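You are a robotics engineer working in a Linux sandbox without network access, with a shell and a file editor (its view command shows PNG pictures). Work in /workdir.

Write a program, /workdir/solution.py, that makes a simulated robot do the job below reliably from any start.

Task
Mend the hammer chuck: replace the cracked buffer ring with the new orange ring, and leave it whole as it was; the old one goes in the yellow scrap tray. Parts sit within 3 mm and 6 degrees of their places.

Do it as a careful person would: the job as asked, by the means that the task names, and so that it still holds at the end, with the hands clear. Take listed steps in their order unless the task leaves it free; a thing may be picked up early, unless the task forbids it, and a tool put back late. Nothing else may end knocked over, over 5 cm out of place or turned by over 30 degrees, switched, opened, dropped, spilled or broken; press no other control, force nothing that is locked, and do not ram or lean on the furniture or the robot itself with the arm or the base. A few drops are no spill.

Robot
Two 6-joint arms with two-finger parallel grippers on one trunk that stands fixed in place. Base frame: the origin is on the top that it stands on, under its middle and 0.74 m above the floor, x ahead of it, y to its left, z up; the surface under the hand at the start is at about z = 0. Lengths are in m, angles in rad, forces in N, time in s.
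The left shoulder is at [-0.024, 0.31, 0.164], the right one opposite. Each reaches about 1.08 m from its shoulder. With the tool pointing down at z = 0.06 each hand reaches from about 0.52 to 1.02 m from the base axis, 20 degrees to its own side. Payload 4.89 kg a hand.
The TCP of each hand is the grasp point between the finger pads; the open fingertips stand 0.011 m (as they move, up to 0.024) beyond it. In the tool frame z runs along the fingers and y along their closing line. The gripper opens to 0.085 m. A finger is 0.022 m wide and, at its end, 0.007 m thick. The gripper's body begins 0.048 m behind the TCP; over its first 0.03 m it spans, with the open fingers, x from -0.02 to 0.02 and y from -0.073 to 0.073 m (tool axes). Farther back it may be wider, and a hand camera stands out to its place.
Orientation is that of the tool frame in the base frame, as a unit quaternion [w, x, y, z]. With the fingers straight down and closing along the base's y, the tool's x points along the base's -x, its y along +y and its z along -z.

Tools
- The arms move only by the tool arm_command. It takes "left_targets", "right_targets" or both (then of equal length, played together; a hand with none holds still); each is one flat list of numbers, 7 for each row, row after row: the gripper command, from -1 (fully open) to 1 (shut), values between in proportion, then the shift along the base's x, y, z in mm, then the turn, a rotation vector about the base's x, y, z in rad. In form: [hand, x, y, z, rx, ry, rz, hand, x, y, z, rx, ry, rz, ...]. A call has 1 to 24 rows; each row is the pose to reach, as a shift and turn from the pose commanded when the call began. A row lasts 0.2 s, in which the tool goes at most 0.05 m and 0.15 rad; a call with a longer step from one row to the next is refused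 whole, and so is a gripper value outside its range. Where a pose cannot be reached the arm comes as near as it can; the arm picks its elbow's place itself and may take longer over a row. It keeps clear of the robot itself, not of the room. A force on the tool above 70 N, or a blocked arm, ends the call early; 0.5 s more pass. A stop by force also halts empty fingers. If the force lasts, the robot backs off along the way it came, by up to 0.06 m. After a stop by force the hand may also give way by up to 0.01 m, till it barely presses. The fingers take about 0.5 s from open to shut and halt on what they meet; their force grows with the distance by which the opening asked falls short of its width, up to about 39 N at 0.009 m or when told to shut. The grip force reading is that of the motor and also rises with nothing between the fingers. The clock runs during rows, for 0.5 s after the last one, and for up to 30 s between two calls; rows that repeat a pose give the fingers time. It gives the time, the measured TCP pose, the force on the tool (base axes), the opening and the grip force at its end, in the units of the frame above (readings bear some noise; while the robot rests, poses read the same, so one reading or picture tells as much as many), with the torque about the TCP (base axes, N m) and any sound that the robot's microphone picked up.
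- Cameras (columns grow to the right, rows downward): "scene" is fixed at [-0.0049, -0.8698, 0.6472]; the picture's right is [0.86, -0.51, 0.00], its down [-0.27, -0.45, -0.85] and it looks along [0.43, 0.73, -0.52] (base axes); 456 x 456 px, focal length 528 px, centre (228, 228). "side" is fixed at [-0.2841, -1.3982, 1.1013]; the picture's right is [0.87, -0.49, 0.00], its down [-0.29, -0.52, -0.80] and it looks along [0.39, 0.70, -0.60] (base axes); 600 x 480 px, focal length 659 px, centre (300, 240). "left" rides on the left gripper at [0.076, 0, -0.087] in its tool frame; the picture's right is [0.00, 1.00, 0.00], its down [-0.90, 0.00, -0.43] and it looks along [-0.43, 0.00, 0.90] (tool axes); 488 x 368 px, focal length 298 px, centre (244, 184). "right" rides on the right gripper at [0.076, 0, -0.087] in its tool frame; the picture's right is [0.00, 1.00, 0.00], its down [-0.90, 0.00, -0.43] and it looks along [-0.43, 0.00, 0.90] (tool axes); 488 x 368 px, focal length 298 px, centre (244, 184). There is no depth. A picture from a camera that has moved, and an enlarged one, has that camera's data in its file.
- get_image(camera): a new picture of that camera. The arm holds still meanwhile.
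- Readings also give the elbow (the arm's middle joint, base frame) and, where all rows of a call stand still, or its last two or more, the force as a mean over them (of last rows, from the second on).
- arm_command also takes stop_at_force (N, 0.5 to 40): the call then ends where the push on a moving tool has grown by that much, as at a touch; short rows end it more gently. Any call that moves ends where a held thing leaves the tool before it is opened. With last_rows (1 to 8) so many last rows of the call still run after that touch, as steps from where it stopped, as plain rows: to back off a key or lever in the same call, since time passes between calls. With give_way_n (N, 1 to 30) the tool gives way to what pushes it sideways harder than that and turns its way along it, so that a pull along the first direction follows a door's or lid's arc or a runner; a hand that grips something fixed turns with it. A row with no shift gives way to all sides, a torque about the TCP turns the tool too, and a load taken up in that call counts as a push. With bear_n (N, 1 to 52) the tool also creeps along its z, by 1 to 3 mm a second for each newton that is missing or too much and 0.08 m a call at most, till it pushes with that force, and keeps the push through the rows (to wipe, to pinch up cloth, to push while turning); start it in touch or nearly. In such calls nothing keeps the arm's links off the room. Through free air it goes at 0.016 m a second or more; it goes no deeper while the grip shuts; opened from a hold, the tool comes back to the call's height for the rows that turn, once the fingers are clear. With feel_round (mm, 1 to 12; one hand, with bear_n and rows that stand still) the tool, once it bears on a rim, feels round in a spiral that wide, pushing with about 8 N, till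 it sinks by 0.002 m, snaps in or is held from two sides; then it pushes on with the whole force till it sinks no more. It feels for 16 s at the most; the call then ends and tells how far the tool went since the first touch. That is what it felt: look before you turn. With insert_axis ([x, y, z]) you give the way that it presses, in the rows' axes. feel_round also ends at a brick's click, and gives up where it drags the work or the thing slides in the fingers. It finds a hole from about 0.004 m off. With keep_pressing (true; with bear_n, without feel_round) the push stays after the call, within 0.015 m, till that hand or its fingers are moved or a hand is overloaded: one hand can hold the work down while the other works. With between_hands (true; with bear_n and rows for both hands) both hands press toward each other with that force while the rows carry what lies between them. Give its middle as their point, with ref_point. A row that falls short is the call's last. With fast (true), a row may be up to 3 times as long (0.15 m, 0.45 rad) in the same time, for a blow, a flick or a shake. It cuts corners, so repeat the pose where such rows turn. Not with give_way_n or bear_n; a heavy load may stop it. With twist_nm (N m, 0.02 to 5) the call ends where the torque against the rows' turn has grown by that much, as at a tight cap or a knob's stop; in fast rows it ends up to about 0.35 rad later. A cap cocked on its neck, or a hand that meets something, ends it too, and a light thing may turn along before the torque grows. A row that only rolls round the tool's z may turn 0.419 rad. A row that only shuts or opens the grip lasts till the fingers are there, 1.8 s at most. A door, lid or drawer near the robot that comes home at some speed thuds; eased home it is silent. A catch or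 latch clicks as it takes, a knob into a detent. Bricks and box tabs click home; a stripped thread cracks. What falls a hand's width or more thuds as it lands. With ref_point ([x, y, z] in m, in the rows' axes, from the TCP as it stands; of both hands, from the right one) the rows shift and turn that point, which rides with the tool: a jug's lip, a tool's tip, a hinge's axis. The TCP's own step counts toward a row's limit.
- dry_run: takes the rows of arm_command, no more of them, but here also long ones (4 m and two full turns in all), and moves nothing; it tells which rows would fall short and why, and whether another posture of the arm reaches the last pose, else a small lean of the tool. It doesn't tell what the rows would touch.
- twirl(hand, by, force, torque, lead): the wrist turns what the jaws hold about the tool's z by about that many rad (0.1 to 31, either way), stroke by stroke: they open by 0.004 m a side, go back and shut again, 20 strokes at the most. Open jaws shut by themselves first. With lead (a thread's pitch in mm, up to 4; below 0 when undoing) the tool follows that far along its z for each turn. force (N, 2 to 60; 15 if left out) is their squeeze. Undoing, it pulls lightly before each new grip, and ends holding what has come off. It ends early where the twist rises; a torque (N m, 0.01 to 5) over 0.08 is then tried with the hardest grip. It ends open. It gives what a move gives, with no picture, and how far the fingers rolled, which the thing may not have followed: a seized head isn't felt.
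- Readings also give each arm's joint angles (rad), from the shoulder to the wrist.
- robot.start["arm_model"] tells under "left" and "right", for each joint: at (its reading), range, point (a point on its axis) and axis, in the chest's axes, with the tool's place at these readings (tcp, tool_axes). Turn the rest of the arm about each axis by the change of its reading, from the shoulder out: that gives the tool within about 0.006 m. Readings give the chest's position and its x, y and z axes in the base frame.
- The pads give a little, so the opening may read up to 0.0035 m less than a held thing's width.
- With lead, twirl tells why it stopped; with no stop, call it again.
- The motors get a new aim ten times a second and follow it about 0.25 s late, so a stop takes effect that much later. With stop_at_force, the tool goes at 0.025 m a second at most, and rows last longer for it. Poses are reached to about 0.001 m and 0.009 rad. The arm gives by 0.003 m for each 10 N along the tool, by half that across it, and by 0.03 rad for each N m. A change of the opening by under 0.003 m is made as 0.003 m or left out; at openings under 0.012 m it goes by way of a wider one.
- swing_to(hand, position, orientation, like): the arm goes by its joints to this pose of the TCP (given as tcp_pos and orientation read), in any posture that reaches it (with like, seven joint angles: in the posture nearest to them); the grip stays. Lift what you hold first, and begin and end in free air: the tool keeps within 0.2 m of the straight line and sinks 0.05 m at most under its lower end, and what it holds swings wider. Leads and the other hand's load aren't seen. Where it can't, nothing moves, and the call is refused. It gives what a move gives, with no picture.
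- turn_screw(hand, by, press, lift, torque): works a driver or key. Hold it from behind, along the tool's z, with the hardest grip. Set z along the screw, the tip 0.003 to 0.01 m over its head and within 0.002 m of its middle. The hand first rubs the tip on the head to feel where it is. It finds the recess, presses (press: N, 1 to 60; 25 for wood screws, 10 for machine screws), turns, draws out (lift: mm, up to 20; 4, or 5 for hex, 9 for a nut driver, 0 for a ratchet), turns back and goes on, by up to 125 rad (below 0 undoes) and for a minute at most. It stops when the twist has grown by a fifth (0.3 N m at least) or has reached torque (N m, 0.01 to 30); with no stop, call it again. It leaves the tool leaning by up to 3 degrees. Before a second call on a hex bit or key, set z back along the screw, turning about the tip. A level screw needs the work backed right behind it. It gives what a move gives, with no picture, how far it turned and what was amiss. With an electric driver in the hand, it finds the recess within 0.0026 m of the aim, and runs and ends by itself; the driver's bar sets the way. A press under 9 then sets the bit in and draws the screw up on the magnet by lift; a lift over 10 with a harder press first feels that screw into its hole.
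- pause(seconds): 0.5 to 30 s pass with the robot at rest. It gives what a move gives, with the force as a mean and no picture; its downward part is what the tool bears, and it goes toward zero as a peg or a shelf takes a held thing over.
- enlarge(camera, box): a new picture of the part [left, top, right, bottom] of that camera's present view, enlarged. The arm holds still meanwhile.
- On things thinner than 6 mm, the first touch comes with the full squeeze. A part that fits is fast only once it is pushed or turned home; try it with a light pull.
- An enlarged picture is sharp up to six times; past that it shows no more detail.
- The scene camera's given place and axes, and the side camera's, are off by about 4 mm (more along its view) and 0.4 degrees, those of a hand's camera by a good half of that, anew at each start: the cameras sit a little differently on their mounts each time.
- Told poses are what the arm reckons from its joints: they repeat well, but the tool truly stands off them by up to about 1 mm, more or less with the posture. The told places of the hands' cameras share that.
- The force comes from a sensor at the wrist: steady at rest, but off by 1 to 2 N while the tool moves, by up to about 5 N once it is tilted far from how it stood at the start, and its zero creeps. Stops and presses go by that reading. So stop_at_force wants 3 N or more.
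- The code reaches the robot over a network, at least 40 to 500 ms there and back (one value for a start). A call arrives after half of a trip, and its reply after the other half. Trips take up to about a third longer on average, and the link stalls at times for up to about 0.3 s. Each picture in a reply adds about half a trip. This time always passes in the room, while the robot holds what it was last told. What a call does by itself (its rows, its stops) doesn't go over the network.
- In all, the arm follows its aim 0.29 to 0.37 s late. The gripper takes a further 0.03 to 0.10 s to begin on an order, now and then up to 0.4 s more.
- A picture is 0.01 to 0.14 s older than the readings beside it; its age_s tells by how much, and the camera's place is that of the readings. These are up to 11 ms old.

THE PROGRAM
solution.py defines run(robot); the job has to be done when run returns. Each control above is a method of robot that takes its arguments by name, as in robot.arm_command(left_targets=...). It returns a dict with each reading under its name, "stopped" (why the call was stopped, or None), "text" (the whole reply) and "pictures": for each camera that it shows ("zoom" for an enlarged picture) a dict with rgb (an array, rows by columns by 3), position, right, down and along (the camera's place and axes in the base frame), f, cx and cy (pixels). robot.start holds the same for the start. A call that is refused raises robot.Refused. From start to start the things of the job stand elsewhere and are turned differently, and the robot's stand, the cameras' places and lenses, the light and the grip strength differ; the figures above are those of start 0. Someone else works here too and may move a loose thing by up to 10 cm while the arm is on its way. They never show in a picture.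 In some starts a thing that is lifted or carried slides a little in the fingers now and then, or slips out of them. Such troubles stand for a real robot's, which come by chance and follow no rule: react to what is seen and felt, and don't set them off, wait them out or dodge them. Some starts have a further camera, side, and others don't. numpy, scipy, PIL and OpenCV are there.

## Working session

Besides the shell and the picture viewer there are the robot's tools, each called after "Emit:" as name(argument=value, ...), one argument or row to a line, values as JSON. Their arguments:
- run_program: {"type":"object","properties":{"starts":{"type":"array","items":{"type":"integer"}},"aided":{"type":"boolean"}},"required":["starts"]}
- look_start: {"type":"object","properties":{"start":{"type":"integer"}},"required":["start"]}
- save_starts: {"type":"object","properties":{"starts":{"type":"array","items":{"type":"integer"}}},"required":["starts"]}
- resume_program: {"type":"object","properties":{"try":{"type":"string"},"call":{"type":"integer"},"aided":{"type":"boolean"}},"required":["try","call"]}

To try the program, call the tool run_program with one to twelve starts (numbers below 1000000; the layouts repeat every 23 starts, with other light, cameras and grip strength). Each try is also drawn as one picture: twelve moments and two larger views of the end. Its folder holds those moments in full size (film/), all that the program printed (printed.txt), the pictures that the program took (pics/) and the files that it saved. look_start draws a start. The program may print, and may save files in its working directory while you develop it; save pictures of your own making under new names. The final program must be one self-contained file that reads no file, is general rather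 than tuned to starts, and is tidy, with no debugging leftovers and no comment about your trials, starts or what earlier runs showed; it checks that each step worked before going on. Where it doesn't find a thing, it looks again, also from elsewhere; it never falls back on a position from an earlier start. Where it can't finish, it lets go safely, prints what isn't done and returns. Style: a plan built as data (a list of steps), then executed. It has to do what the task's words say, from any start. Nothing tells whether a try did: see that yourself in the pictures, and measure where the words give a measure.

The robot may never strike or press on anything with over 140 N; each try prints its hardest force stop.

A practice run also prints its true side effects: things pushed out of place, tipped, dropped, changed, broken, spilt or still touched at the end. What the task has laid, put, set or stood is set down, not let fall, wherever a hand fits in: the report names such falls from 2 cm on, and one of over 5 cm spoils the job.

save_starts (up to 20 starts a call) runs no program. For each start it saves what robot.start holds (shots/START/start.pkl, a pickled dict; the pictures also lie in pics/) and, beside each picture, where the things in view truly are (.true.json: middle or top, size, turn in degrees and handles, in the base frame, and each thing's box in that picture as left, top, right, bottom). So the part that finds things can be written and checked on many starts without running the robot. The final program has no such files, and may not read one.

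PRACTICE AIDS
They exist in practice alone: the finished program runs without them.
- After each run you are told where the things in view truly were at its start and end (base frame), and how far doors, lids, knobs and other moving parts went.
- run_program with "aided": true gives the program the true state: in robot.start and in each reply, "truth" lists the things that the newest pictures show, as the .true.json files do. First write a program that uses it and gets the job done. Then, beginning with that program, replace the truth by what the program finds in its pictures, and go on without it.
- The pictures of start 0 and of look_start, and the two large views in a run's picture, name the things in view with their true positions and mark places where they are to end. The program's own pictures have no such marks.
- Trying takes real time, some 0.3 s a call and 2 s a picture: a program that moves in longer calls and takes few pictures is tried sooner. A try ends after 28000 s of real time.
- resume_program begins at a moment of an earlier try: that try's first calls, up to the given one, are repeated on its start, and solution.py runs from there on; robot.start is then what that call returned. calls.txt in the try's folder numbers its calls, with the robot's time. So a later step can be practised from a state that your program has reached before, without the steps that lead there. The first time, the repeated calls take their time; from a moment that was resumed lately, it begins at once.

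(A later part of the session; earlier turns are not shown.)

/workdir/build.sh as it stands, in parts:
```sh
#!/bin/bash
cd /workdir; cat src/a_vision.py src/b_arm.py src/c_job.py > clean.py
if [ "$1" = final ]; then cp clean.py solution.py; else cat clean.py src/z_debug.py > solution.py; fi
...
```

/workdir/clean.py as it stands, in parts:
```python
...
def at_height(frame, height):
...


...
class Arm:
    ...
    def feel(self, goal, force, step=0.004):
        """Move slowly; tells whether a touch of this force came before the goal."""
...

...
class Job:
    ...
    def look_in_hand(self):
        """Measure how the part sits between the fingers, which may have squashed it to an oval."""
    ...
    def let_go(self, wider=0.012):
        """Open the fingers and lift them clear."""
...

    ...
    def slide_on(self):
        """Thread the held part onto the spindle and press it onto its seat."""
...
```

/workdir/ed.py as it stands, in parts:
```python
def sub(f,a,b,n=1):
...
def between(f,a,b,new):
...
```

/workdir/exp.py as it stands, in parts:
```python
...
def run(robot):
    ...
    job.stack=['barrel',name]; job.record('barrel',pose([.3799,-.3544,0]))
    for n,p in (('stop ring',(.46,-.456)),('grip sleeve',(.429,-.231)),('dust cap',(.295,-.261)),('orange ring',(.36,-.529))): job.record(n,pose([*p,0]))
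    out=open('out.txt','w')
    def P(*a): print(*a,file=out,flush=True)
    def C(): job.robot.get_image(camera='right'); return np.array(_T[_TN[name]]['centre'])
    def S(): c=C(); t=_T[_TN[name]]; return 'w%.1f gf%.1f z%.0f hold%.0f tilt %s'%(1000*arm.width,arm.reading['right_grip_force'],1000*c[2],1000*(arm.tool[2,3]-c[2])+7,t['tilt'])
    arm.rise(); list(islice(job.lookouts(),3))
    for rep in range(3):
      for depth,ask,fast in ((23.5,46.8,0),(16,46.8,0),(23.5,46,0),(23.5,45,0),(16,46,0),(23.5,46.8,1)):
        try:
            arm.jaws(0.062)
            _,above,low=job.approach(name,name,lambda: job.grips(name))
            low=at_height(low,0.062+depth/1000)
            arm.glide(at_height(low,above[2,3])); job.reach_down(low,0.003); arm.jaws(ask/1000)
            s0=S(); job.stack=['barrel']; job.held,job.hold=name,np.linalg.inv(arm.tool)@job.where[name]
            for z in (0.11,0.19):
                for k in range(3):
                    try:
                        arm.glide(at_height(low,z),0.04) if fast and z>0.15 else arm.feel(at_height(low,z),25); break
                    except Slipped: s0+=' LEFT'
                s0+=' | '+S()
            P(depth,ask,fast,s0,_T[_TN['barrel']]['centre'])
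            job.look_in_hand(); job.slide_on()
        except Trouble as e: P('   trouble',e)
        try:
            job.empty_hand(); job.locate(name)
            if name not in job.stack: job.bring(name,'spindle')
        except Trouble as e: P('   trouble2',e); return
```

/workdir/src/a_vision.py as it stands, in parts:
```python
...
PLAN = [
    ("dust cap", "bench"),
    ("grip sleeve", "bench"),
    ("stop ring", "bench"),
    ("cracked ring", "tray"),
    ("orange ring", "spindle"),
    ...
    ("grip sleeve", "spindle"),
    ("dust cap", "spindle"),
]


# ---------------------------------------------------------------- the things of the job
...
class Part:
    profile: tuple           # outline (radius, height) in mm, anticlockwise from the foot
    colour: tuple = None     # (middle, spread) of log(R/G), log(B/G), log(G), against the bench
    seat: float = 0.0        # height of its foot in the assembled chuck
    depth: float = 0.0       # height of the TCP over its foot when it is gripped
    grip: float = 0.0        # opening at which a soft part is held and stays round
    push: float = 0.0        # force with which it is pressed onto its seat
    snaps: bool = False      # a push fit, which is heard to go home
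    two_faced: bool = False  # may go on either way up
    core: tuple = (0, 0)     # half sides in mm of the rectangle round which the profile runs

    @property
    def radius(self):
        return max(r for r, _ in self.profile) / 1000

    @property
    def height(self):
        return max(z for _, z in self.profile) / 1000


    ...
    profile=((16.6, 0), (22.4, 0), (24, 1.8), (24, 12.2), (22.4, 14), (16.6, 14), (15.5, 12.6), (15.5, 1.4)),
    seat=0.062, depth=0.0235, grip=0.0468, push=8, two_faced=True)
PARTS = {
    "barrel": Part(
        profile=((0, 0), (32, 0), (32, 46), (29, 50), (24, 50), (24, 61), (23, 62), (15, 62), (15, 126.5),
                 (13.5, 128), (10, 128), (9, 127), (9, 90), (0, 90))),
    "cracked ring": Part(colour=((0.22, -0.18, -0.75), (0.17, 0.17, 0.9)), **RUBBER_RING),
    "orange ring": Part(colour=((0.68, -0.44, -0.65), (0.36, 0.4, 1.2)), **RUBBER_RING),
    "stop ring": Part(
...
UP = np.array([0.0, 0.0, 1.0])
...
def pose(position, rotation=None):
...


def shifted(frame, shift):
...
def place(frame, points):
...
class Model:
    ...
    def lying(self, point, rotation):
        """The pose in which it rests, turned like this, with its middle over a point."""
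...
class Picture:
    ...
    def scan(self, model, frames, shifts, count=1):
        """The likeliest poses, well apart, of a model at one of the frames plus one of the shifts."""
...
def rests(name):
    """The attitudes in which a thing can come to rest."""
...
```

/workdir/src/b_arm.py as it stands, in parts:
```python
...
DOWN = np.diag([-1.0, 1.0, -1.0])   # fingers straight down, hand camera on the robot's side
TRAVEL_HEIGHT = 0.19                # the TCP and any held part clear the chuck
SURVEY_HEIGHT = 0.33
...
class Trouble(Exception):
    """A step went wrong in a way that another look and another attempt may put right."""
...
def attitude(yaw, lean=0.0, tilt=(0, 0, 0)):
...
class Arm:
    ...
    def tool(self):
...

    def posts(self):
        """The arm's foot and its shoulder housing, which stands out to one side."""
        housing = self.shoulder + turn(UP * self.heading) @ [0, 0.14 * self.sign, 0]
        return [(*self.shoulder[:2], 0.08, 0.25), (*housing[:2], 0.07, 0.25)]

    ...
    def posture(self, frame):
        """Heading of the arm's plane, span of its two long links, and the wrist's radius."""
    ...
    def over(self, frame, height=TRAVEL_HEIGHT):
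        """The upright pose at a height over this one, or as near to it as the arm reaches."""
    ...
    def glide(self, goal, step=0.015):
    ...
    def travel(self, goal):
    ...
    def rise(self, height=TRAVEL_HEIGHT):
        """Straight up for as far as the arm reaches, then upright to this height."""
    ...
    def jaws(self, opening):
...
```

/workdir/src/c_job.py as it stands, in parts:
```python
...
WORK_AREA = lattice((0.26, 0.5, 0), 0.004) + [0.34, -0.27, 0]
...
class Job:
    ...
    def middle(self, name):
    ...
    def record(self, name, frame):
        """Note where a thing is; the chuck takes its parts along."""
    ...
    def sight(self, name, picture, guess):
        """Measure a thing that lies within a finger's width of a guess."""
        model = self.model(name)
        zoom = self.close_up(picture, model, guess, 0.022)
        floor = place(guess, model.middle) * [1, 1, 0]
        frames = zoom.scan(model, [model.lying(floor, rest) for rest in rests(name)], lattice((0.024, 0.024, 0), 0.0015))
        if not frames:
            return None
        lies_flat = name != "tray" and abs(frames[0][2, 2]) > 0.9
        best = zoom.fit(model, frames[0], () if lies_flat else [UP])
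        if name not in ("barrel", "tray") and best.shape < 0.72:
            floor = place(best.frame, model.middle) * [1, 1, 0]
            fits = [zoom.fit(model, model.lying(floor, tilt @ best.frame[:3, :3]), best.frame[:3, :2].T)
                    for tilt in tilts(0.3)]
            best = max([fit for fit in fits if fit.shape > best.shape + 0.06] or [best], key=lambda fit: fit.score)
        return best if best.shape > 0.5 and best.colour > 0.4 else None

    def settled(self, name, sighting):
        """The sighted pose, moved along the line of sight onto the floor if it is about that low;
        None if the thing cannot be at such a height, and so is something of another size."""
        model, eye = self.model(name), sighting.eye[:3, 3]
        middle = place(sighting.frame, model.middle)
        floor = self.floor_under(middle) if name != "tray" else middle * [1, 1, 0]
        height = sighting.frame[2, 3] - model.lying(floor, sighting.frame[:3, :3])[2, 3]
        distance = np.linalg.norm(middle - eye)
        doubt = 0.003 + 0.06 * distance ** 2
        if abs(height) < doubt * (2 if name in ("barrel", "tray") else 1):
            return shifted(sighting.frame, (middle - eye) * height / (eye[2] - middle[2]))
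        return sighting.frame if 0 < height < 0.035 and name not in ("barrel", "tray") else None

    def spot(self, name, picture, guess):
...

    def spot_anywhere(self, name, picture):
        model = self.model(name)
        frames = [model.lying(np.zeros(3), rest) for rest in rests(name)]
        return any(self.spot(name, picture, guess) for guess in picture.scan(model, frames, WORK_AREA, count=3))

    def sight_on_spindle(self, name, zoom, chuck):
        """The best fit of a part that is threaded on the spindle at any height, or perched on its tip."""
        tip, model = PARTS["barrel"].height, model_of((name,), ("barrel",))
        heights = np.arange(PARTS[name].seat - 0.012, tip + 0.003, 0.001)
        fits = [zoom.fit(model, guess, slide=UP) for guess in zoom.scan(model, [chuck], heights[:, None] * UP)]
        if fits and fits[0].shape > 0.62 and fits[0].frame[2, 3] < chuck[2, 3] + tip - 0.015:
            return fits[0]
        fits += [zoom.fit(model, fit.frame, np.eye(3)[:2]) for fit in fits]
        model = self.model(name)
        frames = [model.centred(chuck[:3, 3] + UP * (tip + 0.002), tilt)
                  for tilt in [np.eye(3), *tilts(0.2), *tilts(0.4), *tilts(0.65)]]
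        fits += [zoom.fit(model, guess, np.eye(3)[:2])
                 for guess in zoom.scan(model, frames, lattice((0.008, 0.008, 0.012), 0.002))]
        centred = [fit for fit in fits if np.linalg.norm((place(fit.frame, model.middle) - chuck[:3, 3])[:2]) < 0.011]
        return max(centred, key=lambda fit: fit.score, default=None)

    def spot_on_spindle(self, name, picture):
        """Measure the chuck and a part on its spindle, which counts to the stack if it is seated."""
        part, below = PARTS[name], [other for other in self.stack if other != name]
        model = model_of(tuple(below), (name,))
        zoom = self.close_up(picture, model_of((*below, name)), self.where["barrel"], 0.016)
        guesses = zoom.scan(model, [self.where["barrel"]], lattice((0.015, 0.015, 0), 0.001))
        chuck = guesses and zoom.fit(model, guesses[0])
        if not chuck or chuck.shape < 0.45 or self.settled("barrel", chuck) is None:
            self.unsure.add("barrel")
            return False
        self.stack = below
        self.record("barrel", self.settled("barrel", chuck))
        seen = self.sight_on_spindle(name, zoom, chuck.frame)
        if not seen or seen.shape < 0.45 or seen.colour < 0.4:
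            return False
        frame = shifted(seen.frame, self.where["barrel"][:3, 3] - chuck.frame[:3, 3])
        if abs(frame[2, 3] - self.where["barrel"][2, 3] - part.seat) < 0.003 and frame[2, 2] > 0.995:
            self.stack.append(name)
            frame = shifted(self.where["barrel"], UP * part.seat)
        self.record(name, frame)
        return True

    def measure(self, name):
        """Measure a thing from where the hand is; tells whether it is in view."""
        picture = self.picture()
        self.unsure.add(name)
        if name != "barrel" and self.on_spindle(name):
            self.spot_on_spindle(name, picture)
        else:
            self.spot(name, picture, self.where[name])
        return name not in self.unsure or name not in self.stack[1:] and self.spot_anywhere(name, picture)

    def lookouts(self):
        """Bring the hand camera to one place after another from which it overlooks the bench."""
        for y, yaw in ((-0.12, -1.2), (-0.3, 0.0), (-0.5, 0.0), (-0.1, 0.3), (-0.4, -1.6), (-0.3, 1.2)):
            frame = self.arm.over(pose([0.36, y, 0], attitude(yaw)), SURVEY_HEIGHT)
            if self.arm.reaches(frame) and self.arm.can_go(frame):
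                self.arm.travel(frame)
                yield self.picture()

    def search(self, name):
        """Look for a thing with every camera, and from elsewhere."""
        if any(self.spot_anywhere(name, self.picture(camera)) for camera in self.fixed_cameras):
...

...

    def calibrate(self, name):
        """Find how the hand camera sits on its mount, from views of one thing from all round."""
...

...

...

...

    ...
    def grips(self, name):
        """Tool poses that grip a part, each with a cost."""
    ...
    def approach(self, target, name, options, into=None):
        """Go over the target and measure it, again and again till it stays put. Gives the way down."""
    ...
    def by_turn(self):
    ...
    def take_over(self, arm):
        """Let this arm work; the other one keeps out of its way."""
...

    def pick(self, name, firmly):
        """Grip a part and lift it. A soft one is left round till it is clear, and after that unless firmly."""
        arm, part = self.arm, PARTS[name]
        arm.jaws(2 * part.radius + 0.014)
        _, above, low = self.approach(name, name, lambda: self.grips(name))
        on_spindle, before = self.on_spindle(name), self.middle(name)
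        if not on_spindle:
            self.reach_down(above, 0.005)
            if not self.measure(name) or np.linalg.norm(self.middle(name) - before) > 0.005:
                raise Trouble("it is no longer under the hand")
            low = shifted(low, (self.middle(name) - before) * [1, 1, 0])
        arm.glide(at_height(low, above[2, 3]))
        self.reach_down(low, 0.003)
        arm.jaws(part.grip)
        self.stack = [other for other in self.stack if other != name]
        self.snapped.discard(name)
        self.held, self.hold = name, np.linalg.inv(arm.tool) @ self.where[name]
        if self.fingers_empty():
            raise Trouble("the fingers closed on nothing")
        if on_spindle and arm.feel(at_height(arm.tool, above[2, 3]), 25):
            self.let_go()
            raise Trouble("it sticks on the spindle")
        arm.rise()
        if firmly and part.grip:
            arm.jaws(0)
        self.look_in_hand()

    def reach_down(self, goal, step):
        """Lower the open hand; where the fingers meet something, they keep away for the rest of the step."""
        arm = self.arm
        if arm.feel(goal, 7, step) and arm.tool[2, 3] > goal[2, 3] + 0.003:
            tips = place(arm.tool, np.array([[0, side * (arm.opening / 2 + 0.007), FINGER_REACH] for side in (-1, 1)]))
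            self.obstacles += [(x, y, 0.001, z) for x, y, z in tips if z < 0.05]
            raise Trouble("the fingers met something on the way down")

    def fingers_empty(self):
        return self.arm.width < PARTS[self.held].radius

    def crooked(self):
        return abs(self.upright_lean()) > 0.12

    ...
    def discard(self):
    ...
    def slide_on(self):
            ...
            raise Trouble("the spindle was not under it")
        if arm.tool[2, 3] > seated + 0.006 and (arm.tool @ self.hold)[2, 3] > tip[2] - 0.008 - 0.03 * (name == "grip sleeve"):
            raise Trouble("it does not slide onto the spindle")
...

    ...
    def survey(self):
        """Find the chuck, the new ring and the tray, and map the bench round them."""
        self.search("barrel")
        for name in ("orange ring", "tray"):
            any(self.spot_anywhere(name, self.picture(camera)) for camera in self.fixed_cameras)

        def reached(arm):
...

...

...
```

View /tmp/m.png

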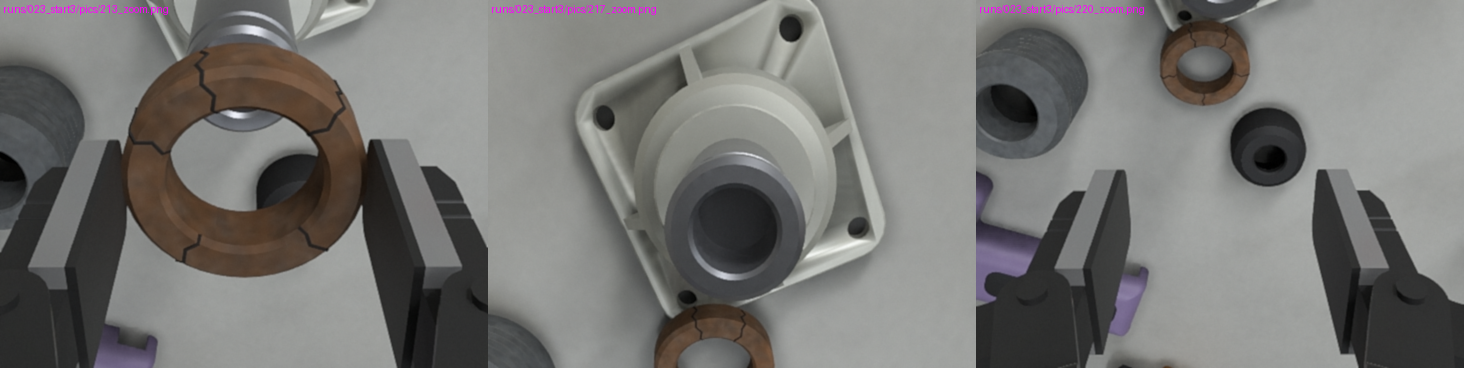

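```bash
cd /workdir && python3 - <<'E'
s=open('exp.py').read()
s=s.replace("((23.5,46.8,0),(16,46.8,0),(23.5,46,0),(23.5,45,0),(16,46,0),(23.5,46.8,1))","((16,46.8,0),(16,47.2,0),(18.5,46.8,0),(16,46.5,0))")
s=s.replace("arm.feel(at_height(low,z),25); break","s0+=' STUCK'*arm.feel(at_height(low,z),8); break\n                        ")
s=s.replace("                s0+=' | '+S()\n","                s0+=' | '+S()\n                if 'STUCK' in s0: break\n")
s=s.replace("            job.look_in_hand(); job.slide_on()","            if 'STUCK' in s0: job.let_go(); continue\n            job.look_in_hand(); job.slide_on()")
open('exp.py','w').write(s)
E
cat clean.py src/z_debug.py exp.py > solution.py; python3 -c "import ast;ast.parse(open('solution.py').read())"
```

```text
Traceback (most recent call last):
  File "<string>", line 1, in <module>
    import ast;ast.parse(open('solution.py').read())
               ~~~~~~~~~^^^^^^^^^^^^^^^^^^^^^^^^^^^^
    return compile(source, filename, mode, flags,
                   _feature_version=feature_version, optimize=optimize)
  File "<unknown>", line 1322
    arm.glide(at_height(low,z),0.04) if fast and z>0.15 else s0+=' STUCK'*arm.feel(at_height(low,z),8); break
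    ^^^^^^^^^^^^^^^^^^^^^^^^^^^^^^^^^^^^^^^^^^^^^^^^^^^^^^^^^^^
SyntaxError: 'conditional expression' is an illegal expression for augmented assignment
```

Emit:
resume_program(
  try="021_start3",
  call=133,
  aided=true,
)

```text
start 3: the program crashed; ended at 184 s after 0 calls; force stops 0; side effects: none; picture: runs/024_start3/film.png
truly, at the start (base frame, m): hammer nose barrel middle [0.381, -0.355, 0.064], turned -127.0 degrees; orange ring middle [0.36, -0.529, 0.007], turned -161.0 degrees; grey grip sleeve middle [0.381, -0.355, 0.083], turned -127.0 degrees; black dust cap middle [0.381, -0.355, 0.12], turned -127.0 degrees; scrap tray top [0.169, -0.598, 0.004], turned -174.0 degrees; tall black ring gear middle [0.326, -0.8, 0.01], turned -90.0 degrees; upper drill shell middle [0.392, -0.082, 0.012], turned -90.0 degrees; grey terminal block middle [0.491, 0.015, 0.015], turned -90.0 degrees; short bronze ring gear middle [0.416, -0.8, 0.007], turned -90.0 degrees; green control board middle [0.491, 0.075, 0.016], turned -90.0 degrees; gearbox housing middle [0.336, -0.92, 0.038], turned -90.0 degrees; cordless drill leaflet middle [0.637, 0.145, 0.133], turned -90.0 degrees; blue capacitor middle [0.491, 0.13, 0.015], turned -90.0 degrees; lower drill shell middle [0.337, 0.116, 0.018], turned -90.0 degrees; large ball bearing middle [0.426, -0.93, 0.005], turned -90.0 degrees; gearbox end cover middle [0.503, -0.8, 0.008], turned -90.0 degrees
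truly, at the end (base frame, m): hammer nose barrel middle [0.38, -0.355, 0.064], turned -127.0 degrees; orange ring middle [0.36, -0.529, 0.007], turned -161.0 degrees; bronze stop ring middle [0.46, -0.456, 0.005], turned -127.0 degrees; grey grip sleeve middle [0.429, -0.231, 0.025], turned -172.0 degrees; black dust cap middle [0.295, -0.261, 0.012], turned -172.0 degrees; cracked buffer ring middle [0.38, -0.355, 0.069], turned -127.0 degrees; scrap tray top [0.169, -0.598, 0.004], turned -174.0 degrees; hammer chuck leaflet middle [0.628, -0.346, 0.133], turned -90.0 degrees; upper drill shell middle [0.392, -0.082, 0.012], turned -90.0 degrees; yellow scrap tray middle [0.169, -0.598, 0.015], turned -174.0 degrees; drill battery middle [0.259, -0.035, 0.024], turned -90.0 degrees; drill motor middle [0.494, 0.21, 0.018], turned -90.0 degrees; cordless drill leaflet middle [0.637, 0.145, 0.133], turned -90.0 degrees; blue capacitor middle [0.491, 0.13, 0.015], turned -90.0 degrees; lower drill shell middle [0.337, 0.116, 0.018], turned -90.0 degrees; green control board middle [0.491, 0.075, 0.016], turned -90.0 degrees
Traceback (most recent call last):
  File "solution.py", line 1322
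    arm.glide(at_height(low,z),0.04) if fast and z>0.15 else s0+=' STUCK'*arm.feel(at_height(low,z),8); break
    ^^^^^^^^^^^^^^^^^^^^^^^^^^^^^^^^^^^^^^^^^^^^^^^^^^^^^^^^^^^
SyntaxError: 'conditional expression' is an illegal expression for augmented assignment
```

```bash
cd /workdir && cat $(ls -d runs/024*)/out.txt; nproc; uptime
```

```text
2
 15:58:25 up  3:51,  0 users,  load average: 0.05, 0.13, 0.10cat: runs/024_start3/out.txt: No such file or directory
```

```bash
cd /workdir && sed -i "s/arm.glide(at_height(low,z),0.04) if fast and z>0.15 else s0+=/s0+=/" exp.py && cat clean.py src/z_debug.py exp.py > solution.py; python3 -c "import ast;ast.parse(open('solution.py').read())" && echo ok
```

```text
ok
```

Emit:
resume_program(
  try="021_start3",
  call=133,
  aided=true,
)

```text
start 3: the program ran to its end; ended at 1095 s after 710 calls; force stops 0; side effects: none; picture: runs/025_start3/film.png
truly, at the start (base frame, m): hammer nose barrel middle [0.381, -0.355, 0.064], turned -127.0 degrees; orange ring middle [0.36, -0.529, 0.007], turned -161.0 degrees; grey grip sleeve middle [0.381, -0.355, 0.083], turned -127.0 degrees; black dust cap middle [0.381, -0.355, 0.12], turned -127.0 degrees; scrap tray top [0.169, -0.598, 0.004], turned -174.0 degrees; tall black ring gear middle [0.326, -0.8, 0.01], turned -90.0 degrees; upper drill shell middle [0.392, -0.082, 0.012], turned -90.0 degrees; grey terminal block middle [0.491, 0.015, 0.015], turned -90.0 degrees; short bronze ring gear middle [0.416, -0.8, 0.007], turned -90.0 degrees; green control board middle [0.491, 0.075, 0.016], turned -90.0 degrees; gearbox housing middle [0.336, -0.92, 0.038], turned -90.0 degrees; cordless drill leaflet middle [0.637, 0.145, 0.133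], turned -90.0 degrees; blue capacitor middle [0.491, 0.13, 0.015], turned -90.0 degrees; lower drill shell middle [0.337, 0.116, 0.018], turned -90.0 degrees; large ball bearing middle [0.426, -0.93, 0.005], turned -90.0 degrees; gearbox end cover middle [0.503, -0.8, 0.008], turned -90.0 degrees
truly, at the end (base frame, m): hammer nose barrel middle [0.379, -0.35, 0.064], turned -128.0 degrees; orange ring middle [0.36, -0.529, 0.007], turned -161.0 degrees; bronze stop ring middle [0.46, -0.456, 0.005], turned -127.0 degrees; grey grip sleeve middle [0.429, -0.231, 0.025], turned -172.0 degrees; black dust cap middle [0.295, -0.261, 0.012], turned -172.0 degrees; cracked buffer ring middle [0.379, -0.35, 0.069], turned 97.0 degrees; scrap tray top [0.169, -0.598, 0.004], turned -174.0 degrees; hammer chuck leaflet middle [0.628, -0.346, 0.133], turned -90.0 degrees; upper drill shell middle [0.392, -0.082, 0.012], turned -90.0 degrees; drill motor middle [0.494, 0.21, 0.018], turned -90.0 degrees; cordless drill leaflet middle [0.637, 0.145, 0.133], turned -90.0 degrees; blue capacitor middle [0.491, 0.13, 0.015], turned -90.0 degrees; yellow scrap tray middle [0.169, -0.598, 0.015], turned -174.0 degrees; drill battery middle [0.259, -0.035, 0.024], turned -90.0 degrees; lower drill shell middle [0.337, 0.116, 0.018], turned -90.0 degrees; green control board middle [0.491, 0.075, 0.016], turned -90.0 degrees
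cracked ring: it is not seen between the fingers
cracked ring: it is not seen between the fingers
cracked ring: it is not seen between the fingers
```

```bash
cd /workdir && cat $(ls -d runs/025*)/out.txt
```

```text
16 46.8 0 w47.5 gf3.1 z69 hold18 tilt 0 STUCK | w47.5 gf2.4 z69 hold19 tilt 0 [0.38, -0.355, 0.064]
16 47.2 0 w48.0 gf1.6 z69 hold18 tilt 0 STUCK | w47.5 gf2.0 z69 hold19 tilt 0 [0.38, -0.355, 0.064]
18.5 46.8 0 w47.5 gf3.6 z69 hold19 tilt 0 | w47.5 gf2.4 z98 hold19 tilt 0 | w46.8 gf0.2 z176 hold21 tilt 7 [0.38, -0.355, 0.064]
   trouble it sits crooked in the fingers
16 46.5 0 w47.5 gf4.1 z69 hold18 tilt 0 STUCK | w47.5 gf2.8 z70 hold19 tilt 0 [0.38, -0.355, 0.064]
16 46.8 0 w48.0 gf2.5 z69 hold18 tilt 0 STUCK | w48.0 gf2.1 z69 hold19 tilt 0 [0.379, -0.354, 0.064]
16 47.2 0 w48.0 gf1.2 z69 hold18 tilt 0 | w48.0 gf0.0 z69 hold47 tilt 0 | w48.0 gf0.1 z69 hold128 tilt 0 [0.379, -0.353, 0.064]
   trouble it is not seen between the fingers
18.5 46.8 0 w47.5 gf2.0 z69 hold19 tilt 0 | w47.5 gf1.9 z97 hold20 tilt 2 | w47.3 gf0.4 z174 hold22 tilt 1 [0.379, -0.353, 0.064]
16 46.5 0 w47.5 gf4.0 z69 hold18 tilt 0 | w47.5 gf2.9 z94 hold20 tilt 4 | w46.8 gf1.3 z176 hold23 tilt 1 [0.379, -0.352, 0.064]
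16 46.8 0 w47.5 gf3.6 z69 hold18 tilt 0 | w47.5 gf3.4 z96 hold21 tilt 4 | w47.3 gf1.2 z172 hold25 tilt 5 [0.379, -0.352, 0.064]
   trouble it is not seen between the fingers
16 47.2 0 w47.5 gf1.1 z69 hold18 tilt 0 | w47.5 gf0.0 z69 hold46 tilt 0 | w47.5 gf0.0 z69 hold128 tilt 0 [0.379, -0.352, 0.064]
   trouble it is not seen between the fingers
18.5 46.8 0 w47.5 gf2.7 z69 hold19 tilt 0 | w47.5 gf2.8 z96 hold19 tilt 2 | w46.8 gf0.7 z172 hold26 tilt 6 [0.379, -0.351, 0.064]
   trouble it is not seen between the fingers
16 46.5 0 w47.5 gf3.1 z69 hold18 tilt 180 | w47.5 gf2.3 z96 hold19 tilt 177 | w46.8 gf0.5 z176 hold21 tilt 177 [0.379, -0.35, 0.064]
```

```bash
cd /workdir && cat > stats.py <<'E'
import sys,re,glob,numpy as np
R={}
for d in sum((glob.glob(f'runs/{a}_start*') for a in sys.argv[1:]),[]):
    fits=[];cam=None
    for l in open(d+'/log.txt'):
        m=re.match(r'\s+#(\d+) enlarge (\w+)',l)
        if m: cam='far' if m[2] in('scene','side') else 'hand'; fits=[]
        m=re.match(r'fit .*shape ([-\d.]+) col ([\d.]+)',l)
        if m: fits.append((float(m[1]),float(m[2])))
        m=re.match(r"(spot|look_in_hand) \['?(.*?)'?\] (True|[a-z ]+ hold).*ERR\((.*?)\)",l)
        if m and fits:
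            e=np.linalg.norm([float(x) for x in m[4].split()])
            R.setdefault((m[1],m[2] or m[3][:-5],cam,'ok' if e<20 else 'BAD'),[]).append(max(fits,key=lambda f:f[0]*f[1]))
for k,v in sorted(R.items()):
    v=np.array(v); print(*k,len(v),'shape',np.percentile(v[:,0],[0,10,50]).round(2),'col',np.percentile(v[:,1],[0,10,50]).round(2),'score',np.percentile(v.prod(1),[0,10,50,100]).round(2))
E
python3 stats.py 021 025 020 019
```

```text
Traceback (most recent call last):
  File "/workdir/stats.py", line 5, in <module>
    for l in open(d+'/log.txt'):
             ~~~~^^^^^^^^^^^^^^
FileNotFoundError: [Errno 2] No such file or directory: 'runs/019_start5/log.txt'
```

```bash
cd /workdir && python3 stats.py 021 025 023
```

```text
look_in_hand cracked ring hand ok 72 shape [0.54 0.7  0.79] col [0.52 0.69 0.83] score [0.28 0.51 0.66 0.78]
look_in_hand dust cap hand ok 23 shape [0.67 0.7  0.75] col [0.72 0.76 0.82] score [0.48 0.54 0.63 0.72]
look_in_hand grip sleeve hand ok 12 shape [0.7  0.71 0.76] col [0.77 0.82 0.89] score [0.59 0.61 0.67 0.74]
look_in_hand orange ring hand ok 19 shape [0.79 0.8  0.9 ] col [0.62 0.66 0.76] score [0.52 0.54 0.71 0.83]
look_in_hand stop ring hand ok 12 shape [0.84 0.85 0.89] col [0.85 0.85 0.88] score [0.72 0.76 0.78 0.82]
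spot barrel far ok 12 shape [0.57 0.59 0.76] col [0.46 0.46 0.86] score [0.26 0.27 0.65 0.75]
spot barrel hand ok 56 shape [0.7  0.78 0.82] col [0.69 0.74 0.86] score [0.59 0.62 0.7  0.85]
spot cracked ring far ok 1 shape [0.89 0.89 0.89] col [0.94 0.94 0.94] score [0.84 0.84 0.84 0.84]
spot cracked ring hand ok 41 shape [0.7  0.79 0.82] col [0.56 0.74 0.95] score [0.44 0.58 0.78 0.87]
spot dust cap hand ok 15 shape [0.79 0.8  0.83] col [0.96 0.97 0.99] score [0.77 0.78 0.82 0.84]
spot grip sleeve hand ok 12 shape [0.83 0.84 0.88] col [0.9  0.92 0.96] score [0.8  0.81 0.83 0.87]
spot orange ring far ok 6 shape [0.93 0.94 0.95] col [0.74 0.76 0.9 ] score [0.7  0.73 0.84 0.9 ]
spot orange ring hand ok 14 shape [0.93 0.93 0.94] col [0.78 0.78 0.81] score [0.73 0.74 0.76 0.81]
spot stop ring far BAD 2 shape [0.53 0.54 0.6 ] col [0.43 0.44 0.5 ] score [0.28 0.29 0.3  0.31]
spot stop ring hand BAD 9 shape [0.5  0.5  0.53] col [0.55 0.56 0.58] score [0.29 0.3  0.3  0.32]
spot stop ring hand ok 12 shape [0.94 0.94 0.95] col [0.68 0.75 0.78] score [0.65 0.71 0.74 0.84]
spot tray far ok 5 shape [0.6  0.67 0.87] col [0.65 0.71 0.86] score [0.39 0.48 0.77 0.8 ]
spot tray hand ok 11 shape [0.56 0.7  0.86] col [0.54 0.74 0.85] score [0.3  0.52 0.7  0.86]
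```

```bash
cd /workdir && cat ed.py && python3 - <<'E'
from ed import *
f='c_job.py'
sub(f,"""        return best if best.shape > 0.5 and best.colour > 0.4 else None
""","""        return best if best.shape > 0.5 and best.score > (0.38 if name in MOVED else 0.22) else None
""")
sub(f,"""if name not in ("barrel", "tray") and best.shape < 0.72:""","""if name in MOVED and best.shape < 0.72:""")
sub(f,"""doubt * (2 if name in ("barrel", "tray") else 1)""","""doubt * (1 if name in MOVED else 2)""")
sub(f,"""if 0 < height < 0.035 and name not in ("barrel", "tray") else None""","""if 0 < height < 0.035 and name in MOVED else None""")
sub('a_vision.py',"""    ("dust cap", "spindle"),
]
""","""    ("dust cap", "spindle"),
]
MOVED = {name for name, _ in PLAN}
""")
between(f,"    def spot_anywhere(","    def sight_on_spindle",'''    def candidates(self, name, picture):
        """The poses at which a thing seems to lie anywhere in a picture, the likeliest first."""
        model = self.model(name)
        frames = [model.lying(np.zeros(3), rest) for rest in rests(name)]
        sightings = [self.sight(name, picture, guess) for guess in picture.scan(model, frames, WORK_AREA, count=3)]
        frames = [self.settled(name, seen) for seen in sorted(filter(None, sightings), key=lambda seen: -seen.score)]
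        return [frame for frame in frames if frame is not None]

    def spot_anywhere(self, name, picture):
        frames = self.candidates(name, picture)
        if frames:
            self.record(name, frames[0])
        return bool(frames)

''')
sub(f,"chuck.shape < 0.45","chuck.shape < 0.55")
between(f,"    def measure(","    def lookouts",'''    def measure(self, name):
        """Measure a thing from where the hand is; tells whether it is in view."""
        picture = self.picture()
        self.unsure.add(name)
        if name in MOVED and self.on_spindle(name):
            return self.spot_on_spindle(name, picture)
        return self.spot(name, picture, self.where[name]) or self.spot_anywhere(name, picture)

    def go_over(self, name, height):
        """Bring a hand's camera over a thing: that of the arm at work, unless the other gets much nearer."""
        point = self.middle(name)
        views = {arm: arm.over(pose(point, attitude(arm.posture(pose(point, DOWN))[0])), height)
                 for arm in self.by_turn()}
        self.take_over(min(views, key=lambda arm: np.linalg.norm((views[arm][:3, 3] - point)[:2]) // 0.04))
        self.arm.travel(views[self.arm])

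''')
between(f,"    def search(","    def calibrate",'''    def overviews(self):
        """Pictures from every camera, and from one place after another."""
        yield from map(self.picture, self.fixed_cameras)
        for arm in self.by_turn():
            self.take_over(arm)
            yield from self.lookouts()

    def search(self, name):
        """Look for a thing everywhere, and make sure of it from above."""
        for picture in self.overviews():
            for frame in self.candidates(name, picture):
                self.record(name, frame)
                with suppress(Trouble):
                    self.go_over(name, SURVEY_HEIGHT)
                    if self.measure(name):
                        return
        self.unsure.add(name)
        raise Trouble(f"the {name} is nowhere to be seen")

    def locate(self, name):
        """Measure a thing. If it is not in view, look at the spindle, round it, and then everywhere."""
        if self.measure(name):
            return
        if name in MOVED:
            if "barrel" in self.unsure:
                self.locate("barrel")
            self.go_over("barrel", TRAVEL_HEIGHT)
            picture = self.picture()
            if self.spot_on_spindle(name, picture) or self.spot_anywhere(name, picture):
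                return
        self.search(name)

''')
between(f,"    def pick(","    def reach_down",'''    def pick(self, name, firmly):
        """Grip a part and lift it. A soft one is left round till it is clear, and after that unless firmly."""
        arm, part = self.arm, PARTS[name]
        arm.jaws(2 * part.radius + 0.014)
        _, above, low = self.approach(name, name, lambda: self.grips(name))
        on_spindle, before = self.on_spindle(name), self.middle(name)
        if not on_spindle:
            self.reach_down(above, 0.005)
            if not self.measure(name) or np.linalg.norm(self.middle(name) - before) > 0.005:
                raise Trouble("it is no longer under the hand")
            low = shifted(low, (self.middle(name) - before) * [1, 1, 0])
        arm.glide(at_height(low, above[2, 3]))
        self.reach_down(low, 0.003)
        self.grip(name)
        if on_spindle:
            self.draw_off(low)
        arm.rise()
        if firmly and part.grip:
            arm.jaws(0)
        self.look_in_hand()

    def grip(self, name):
        arm, part = self.arm, PARTS[name]
        arm.jaws(part.grip)
        if abs(arm.width - 2 * part.radius) > 0.005:
            arm.jaws(2 * part.radius + 0.014)
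            raise Trouble("the fingers did not close on it")
        self.held, self.hold = name, np.linalg.inv(arm.tool) @ self.where[name]
        self.stack = [other for other in self.stack if other != name]
        self.snapped.discard(name)

    def draw_off(self, low):
        """Pull the held part off the spindle. If the chuck comes along, grip again a little higher."""
        arm, name, part = self.arm, self.held, PARTS[self.held]
        for higher in (0.002, 0.004, None):
            if not arm.feel(at_height(arm.tool, TRAVEL_HEIGHT), part.push) and arm.load < 7:
                return
            arm.feel(low, 20)
            self.held = None
            arm.jaws(2 * part.radius + 0.014)
            if higher:
                arm.glide(shifted(low, UP * higher))
                self.grip(name)
        raise Trouble("it sticks on the spindle")

''')
between(f,"        if arm.tool[2, 3] > seated + 0.006 and (arm.tool @ self.hold)","        self.let_go()\n        if arm.heard_snap",'''        if arm.tool[2, 3] > seated + 0.006 and place(arm.tool @ self.hold, self.model(name).middle)[2] > tip[2] - 0.008:
            raise Trouble("it does not slide onto the spindle")
''')
sub(f,'''        self.search("barrel")
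        for name in ("orange ring", "tray"):
            any(self.spot_anywhere(name, self.picture(camera)) for camera in self.fixed_cameras)
''','''        for name in ("barrel", "orange ring", "tray"):
            any(self.spot_anywhere(name, self.picture(camera)) for camera in self.fixed_cameras)
        if "barrel" not in self.where:
            self.search("barrel")
''')
sub('b_arm.py','''    def posts(self):
        """The arm's foot''','''    @property
    def load(self):
        return -self.reading[f"{self.side}_force"][2]

    def posts(self):
        """The arm's foot''')
sub('a_vision.py','''    seat=0.062, depth=0.0235, grip=0.0468, push=8, two_faced=True)''','''    seat=0.062, grip=0.0468, push=8, two_faced=True)''')
sub('a_vision.py','''(0.17, 0.17, 0.9)), **RUBBER''','''(0.17, 0.17, 0.9)), depth=0.0195, **RUBBER''')
sub('a_vision.py','''(0.36, 0.4, 1.2)), **RUBBER''','''(0.36, 0.4, 1.2)), depth=0.0235, **RUBBER''')
sub('a_vision.py','''# force with which it is pressed onto its seat''','''# force with which it is pressed onto its seat, or pulled off''')
E
grep -n "stop_at_force': 25" runs/021_start*/log.txt | cut -c1-140 | head -8; ./build.sh
```

```text
def sub(f,a,b,n=1):
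    s=open('src/'+f).read(); assert s.count(a)>=1,('missing',a[:60]); assert n==0 or s.count(a)==n,('many',s.count(a),a[:60]); open('src/'+f,'w').write(s.replace(a,b))
def between(f,a,b,new):
    s=open('src/'+f).read(); i=s.index(a); j=s.index(b,i+1); open('src/'+f,'w').write(s[:i]+new+s[j:])
runs/021_start1/log.txt:65:   #49 t69 l (205.7 -333.5 190.2) F [0.0, 0.0, -0.5] w43.5 gf7.4 {'stop_at_force': 25}  
runs/021_start1/log.txt:100:   #72 t115 l (205.6 -333.4 188.9) F [-0.2, -0.4, -0.8] w58.1 gf33.7 {'stop_at_force': 25}  
runs/021_start1/log.txt:134:   #94 t159 l (205.4 -333.0 189.5) F [0.4, -0.4, -1.1] w46.7 gf34.1 {'stop_at_force': 25}  
runs/021_start1/log.txt:168:   #116 t203 l (205.4 -332.6 189.9) F [0.4, 0.4, -0.3] w47.3 gf0.7 {'stop_at_force': 25}  
runs/021_start12/log.txt:71:   #55 t77 l (360.4 -222.4 189.7) F [0.2, 0.0, -0.6] w43.9 gf6.1 {'stop_at_force': 25}  ['heard: pop']
runs/021_start12/log.txt:105:   #77 t121 l (360.8 -223.1 189.0) F [0.2, -0.2, -1.4] w57.6 gf23.5 {'stop_at_force': 25}  
runs/021_start12/log.txt:285:   #174 t247 r (360.5 -224.0 190.2) F [0.3, 1.1, -1.2] w46.8 gf23.3 {'stop_at_force': 25}  
runs/021_start12/log.txt:319:   #196 t291 r (360.2 -223.5 189.8) F [0.6, 0.5, -0.6] w47.5 gf0.7 {'stop_at_force': 25}  
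1339 solution.py
```

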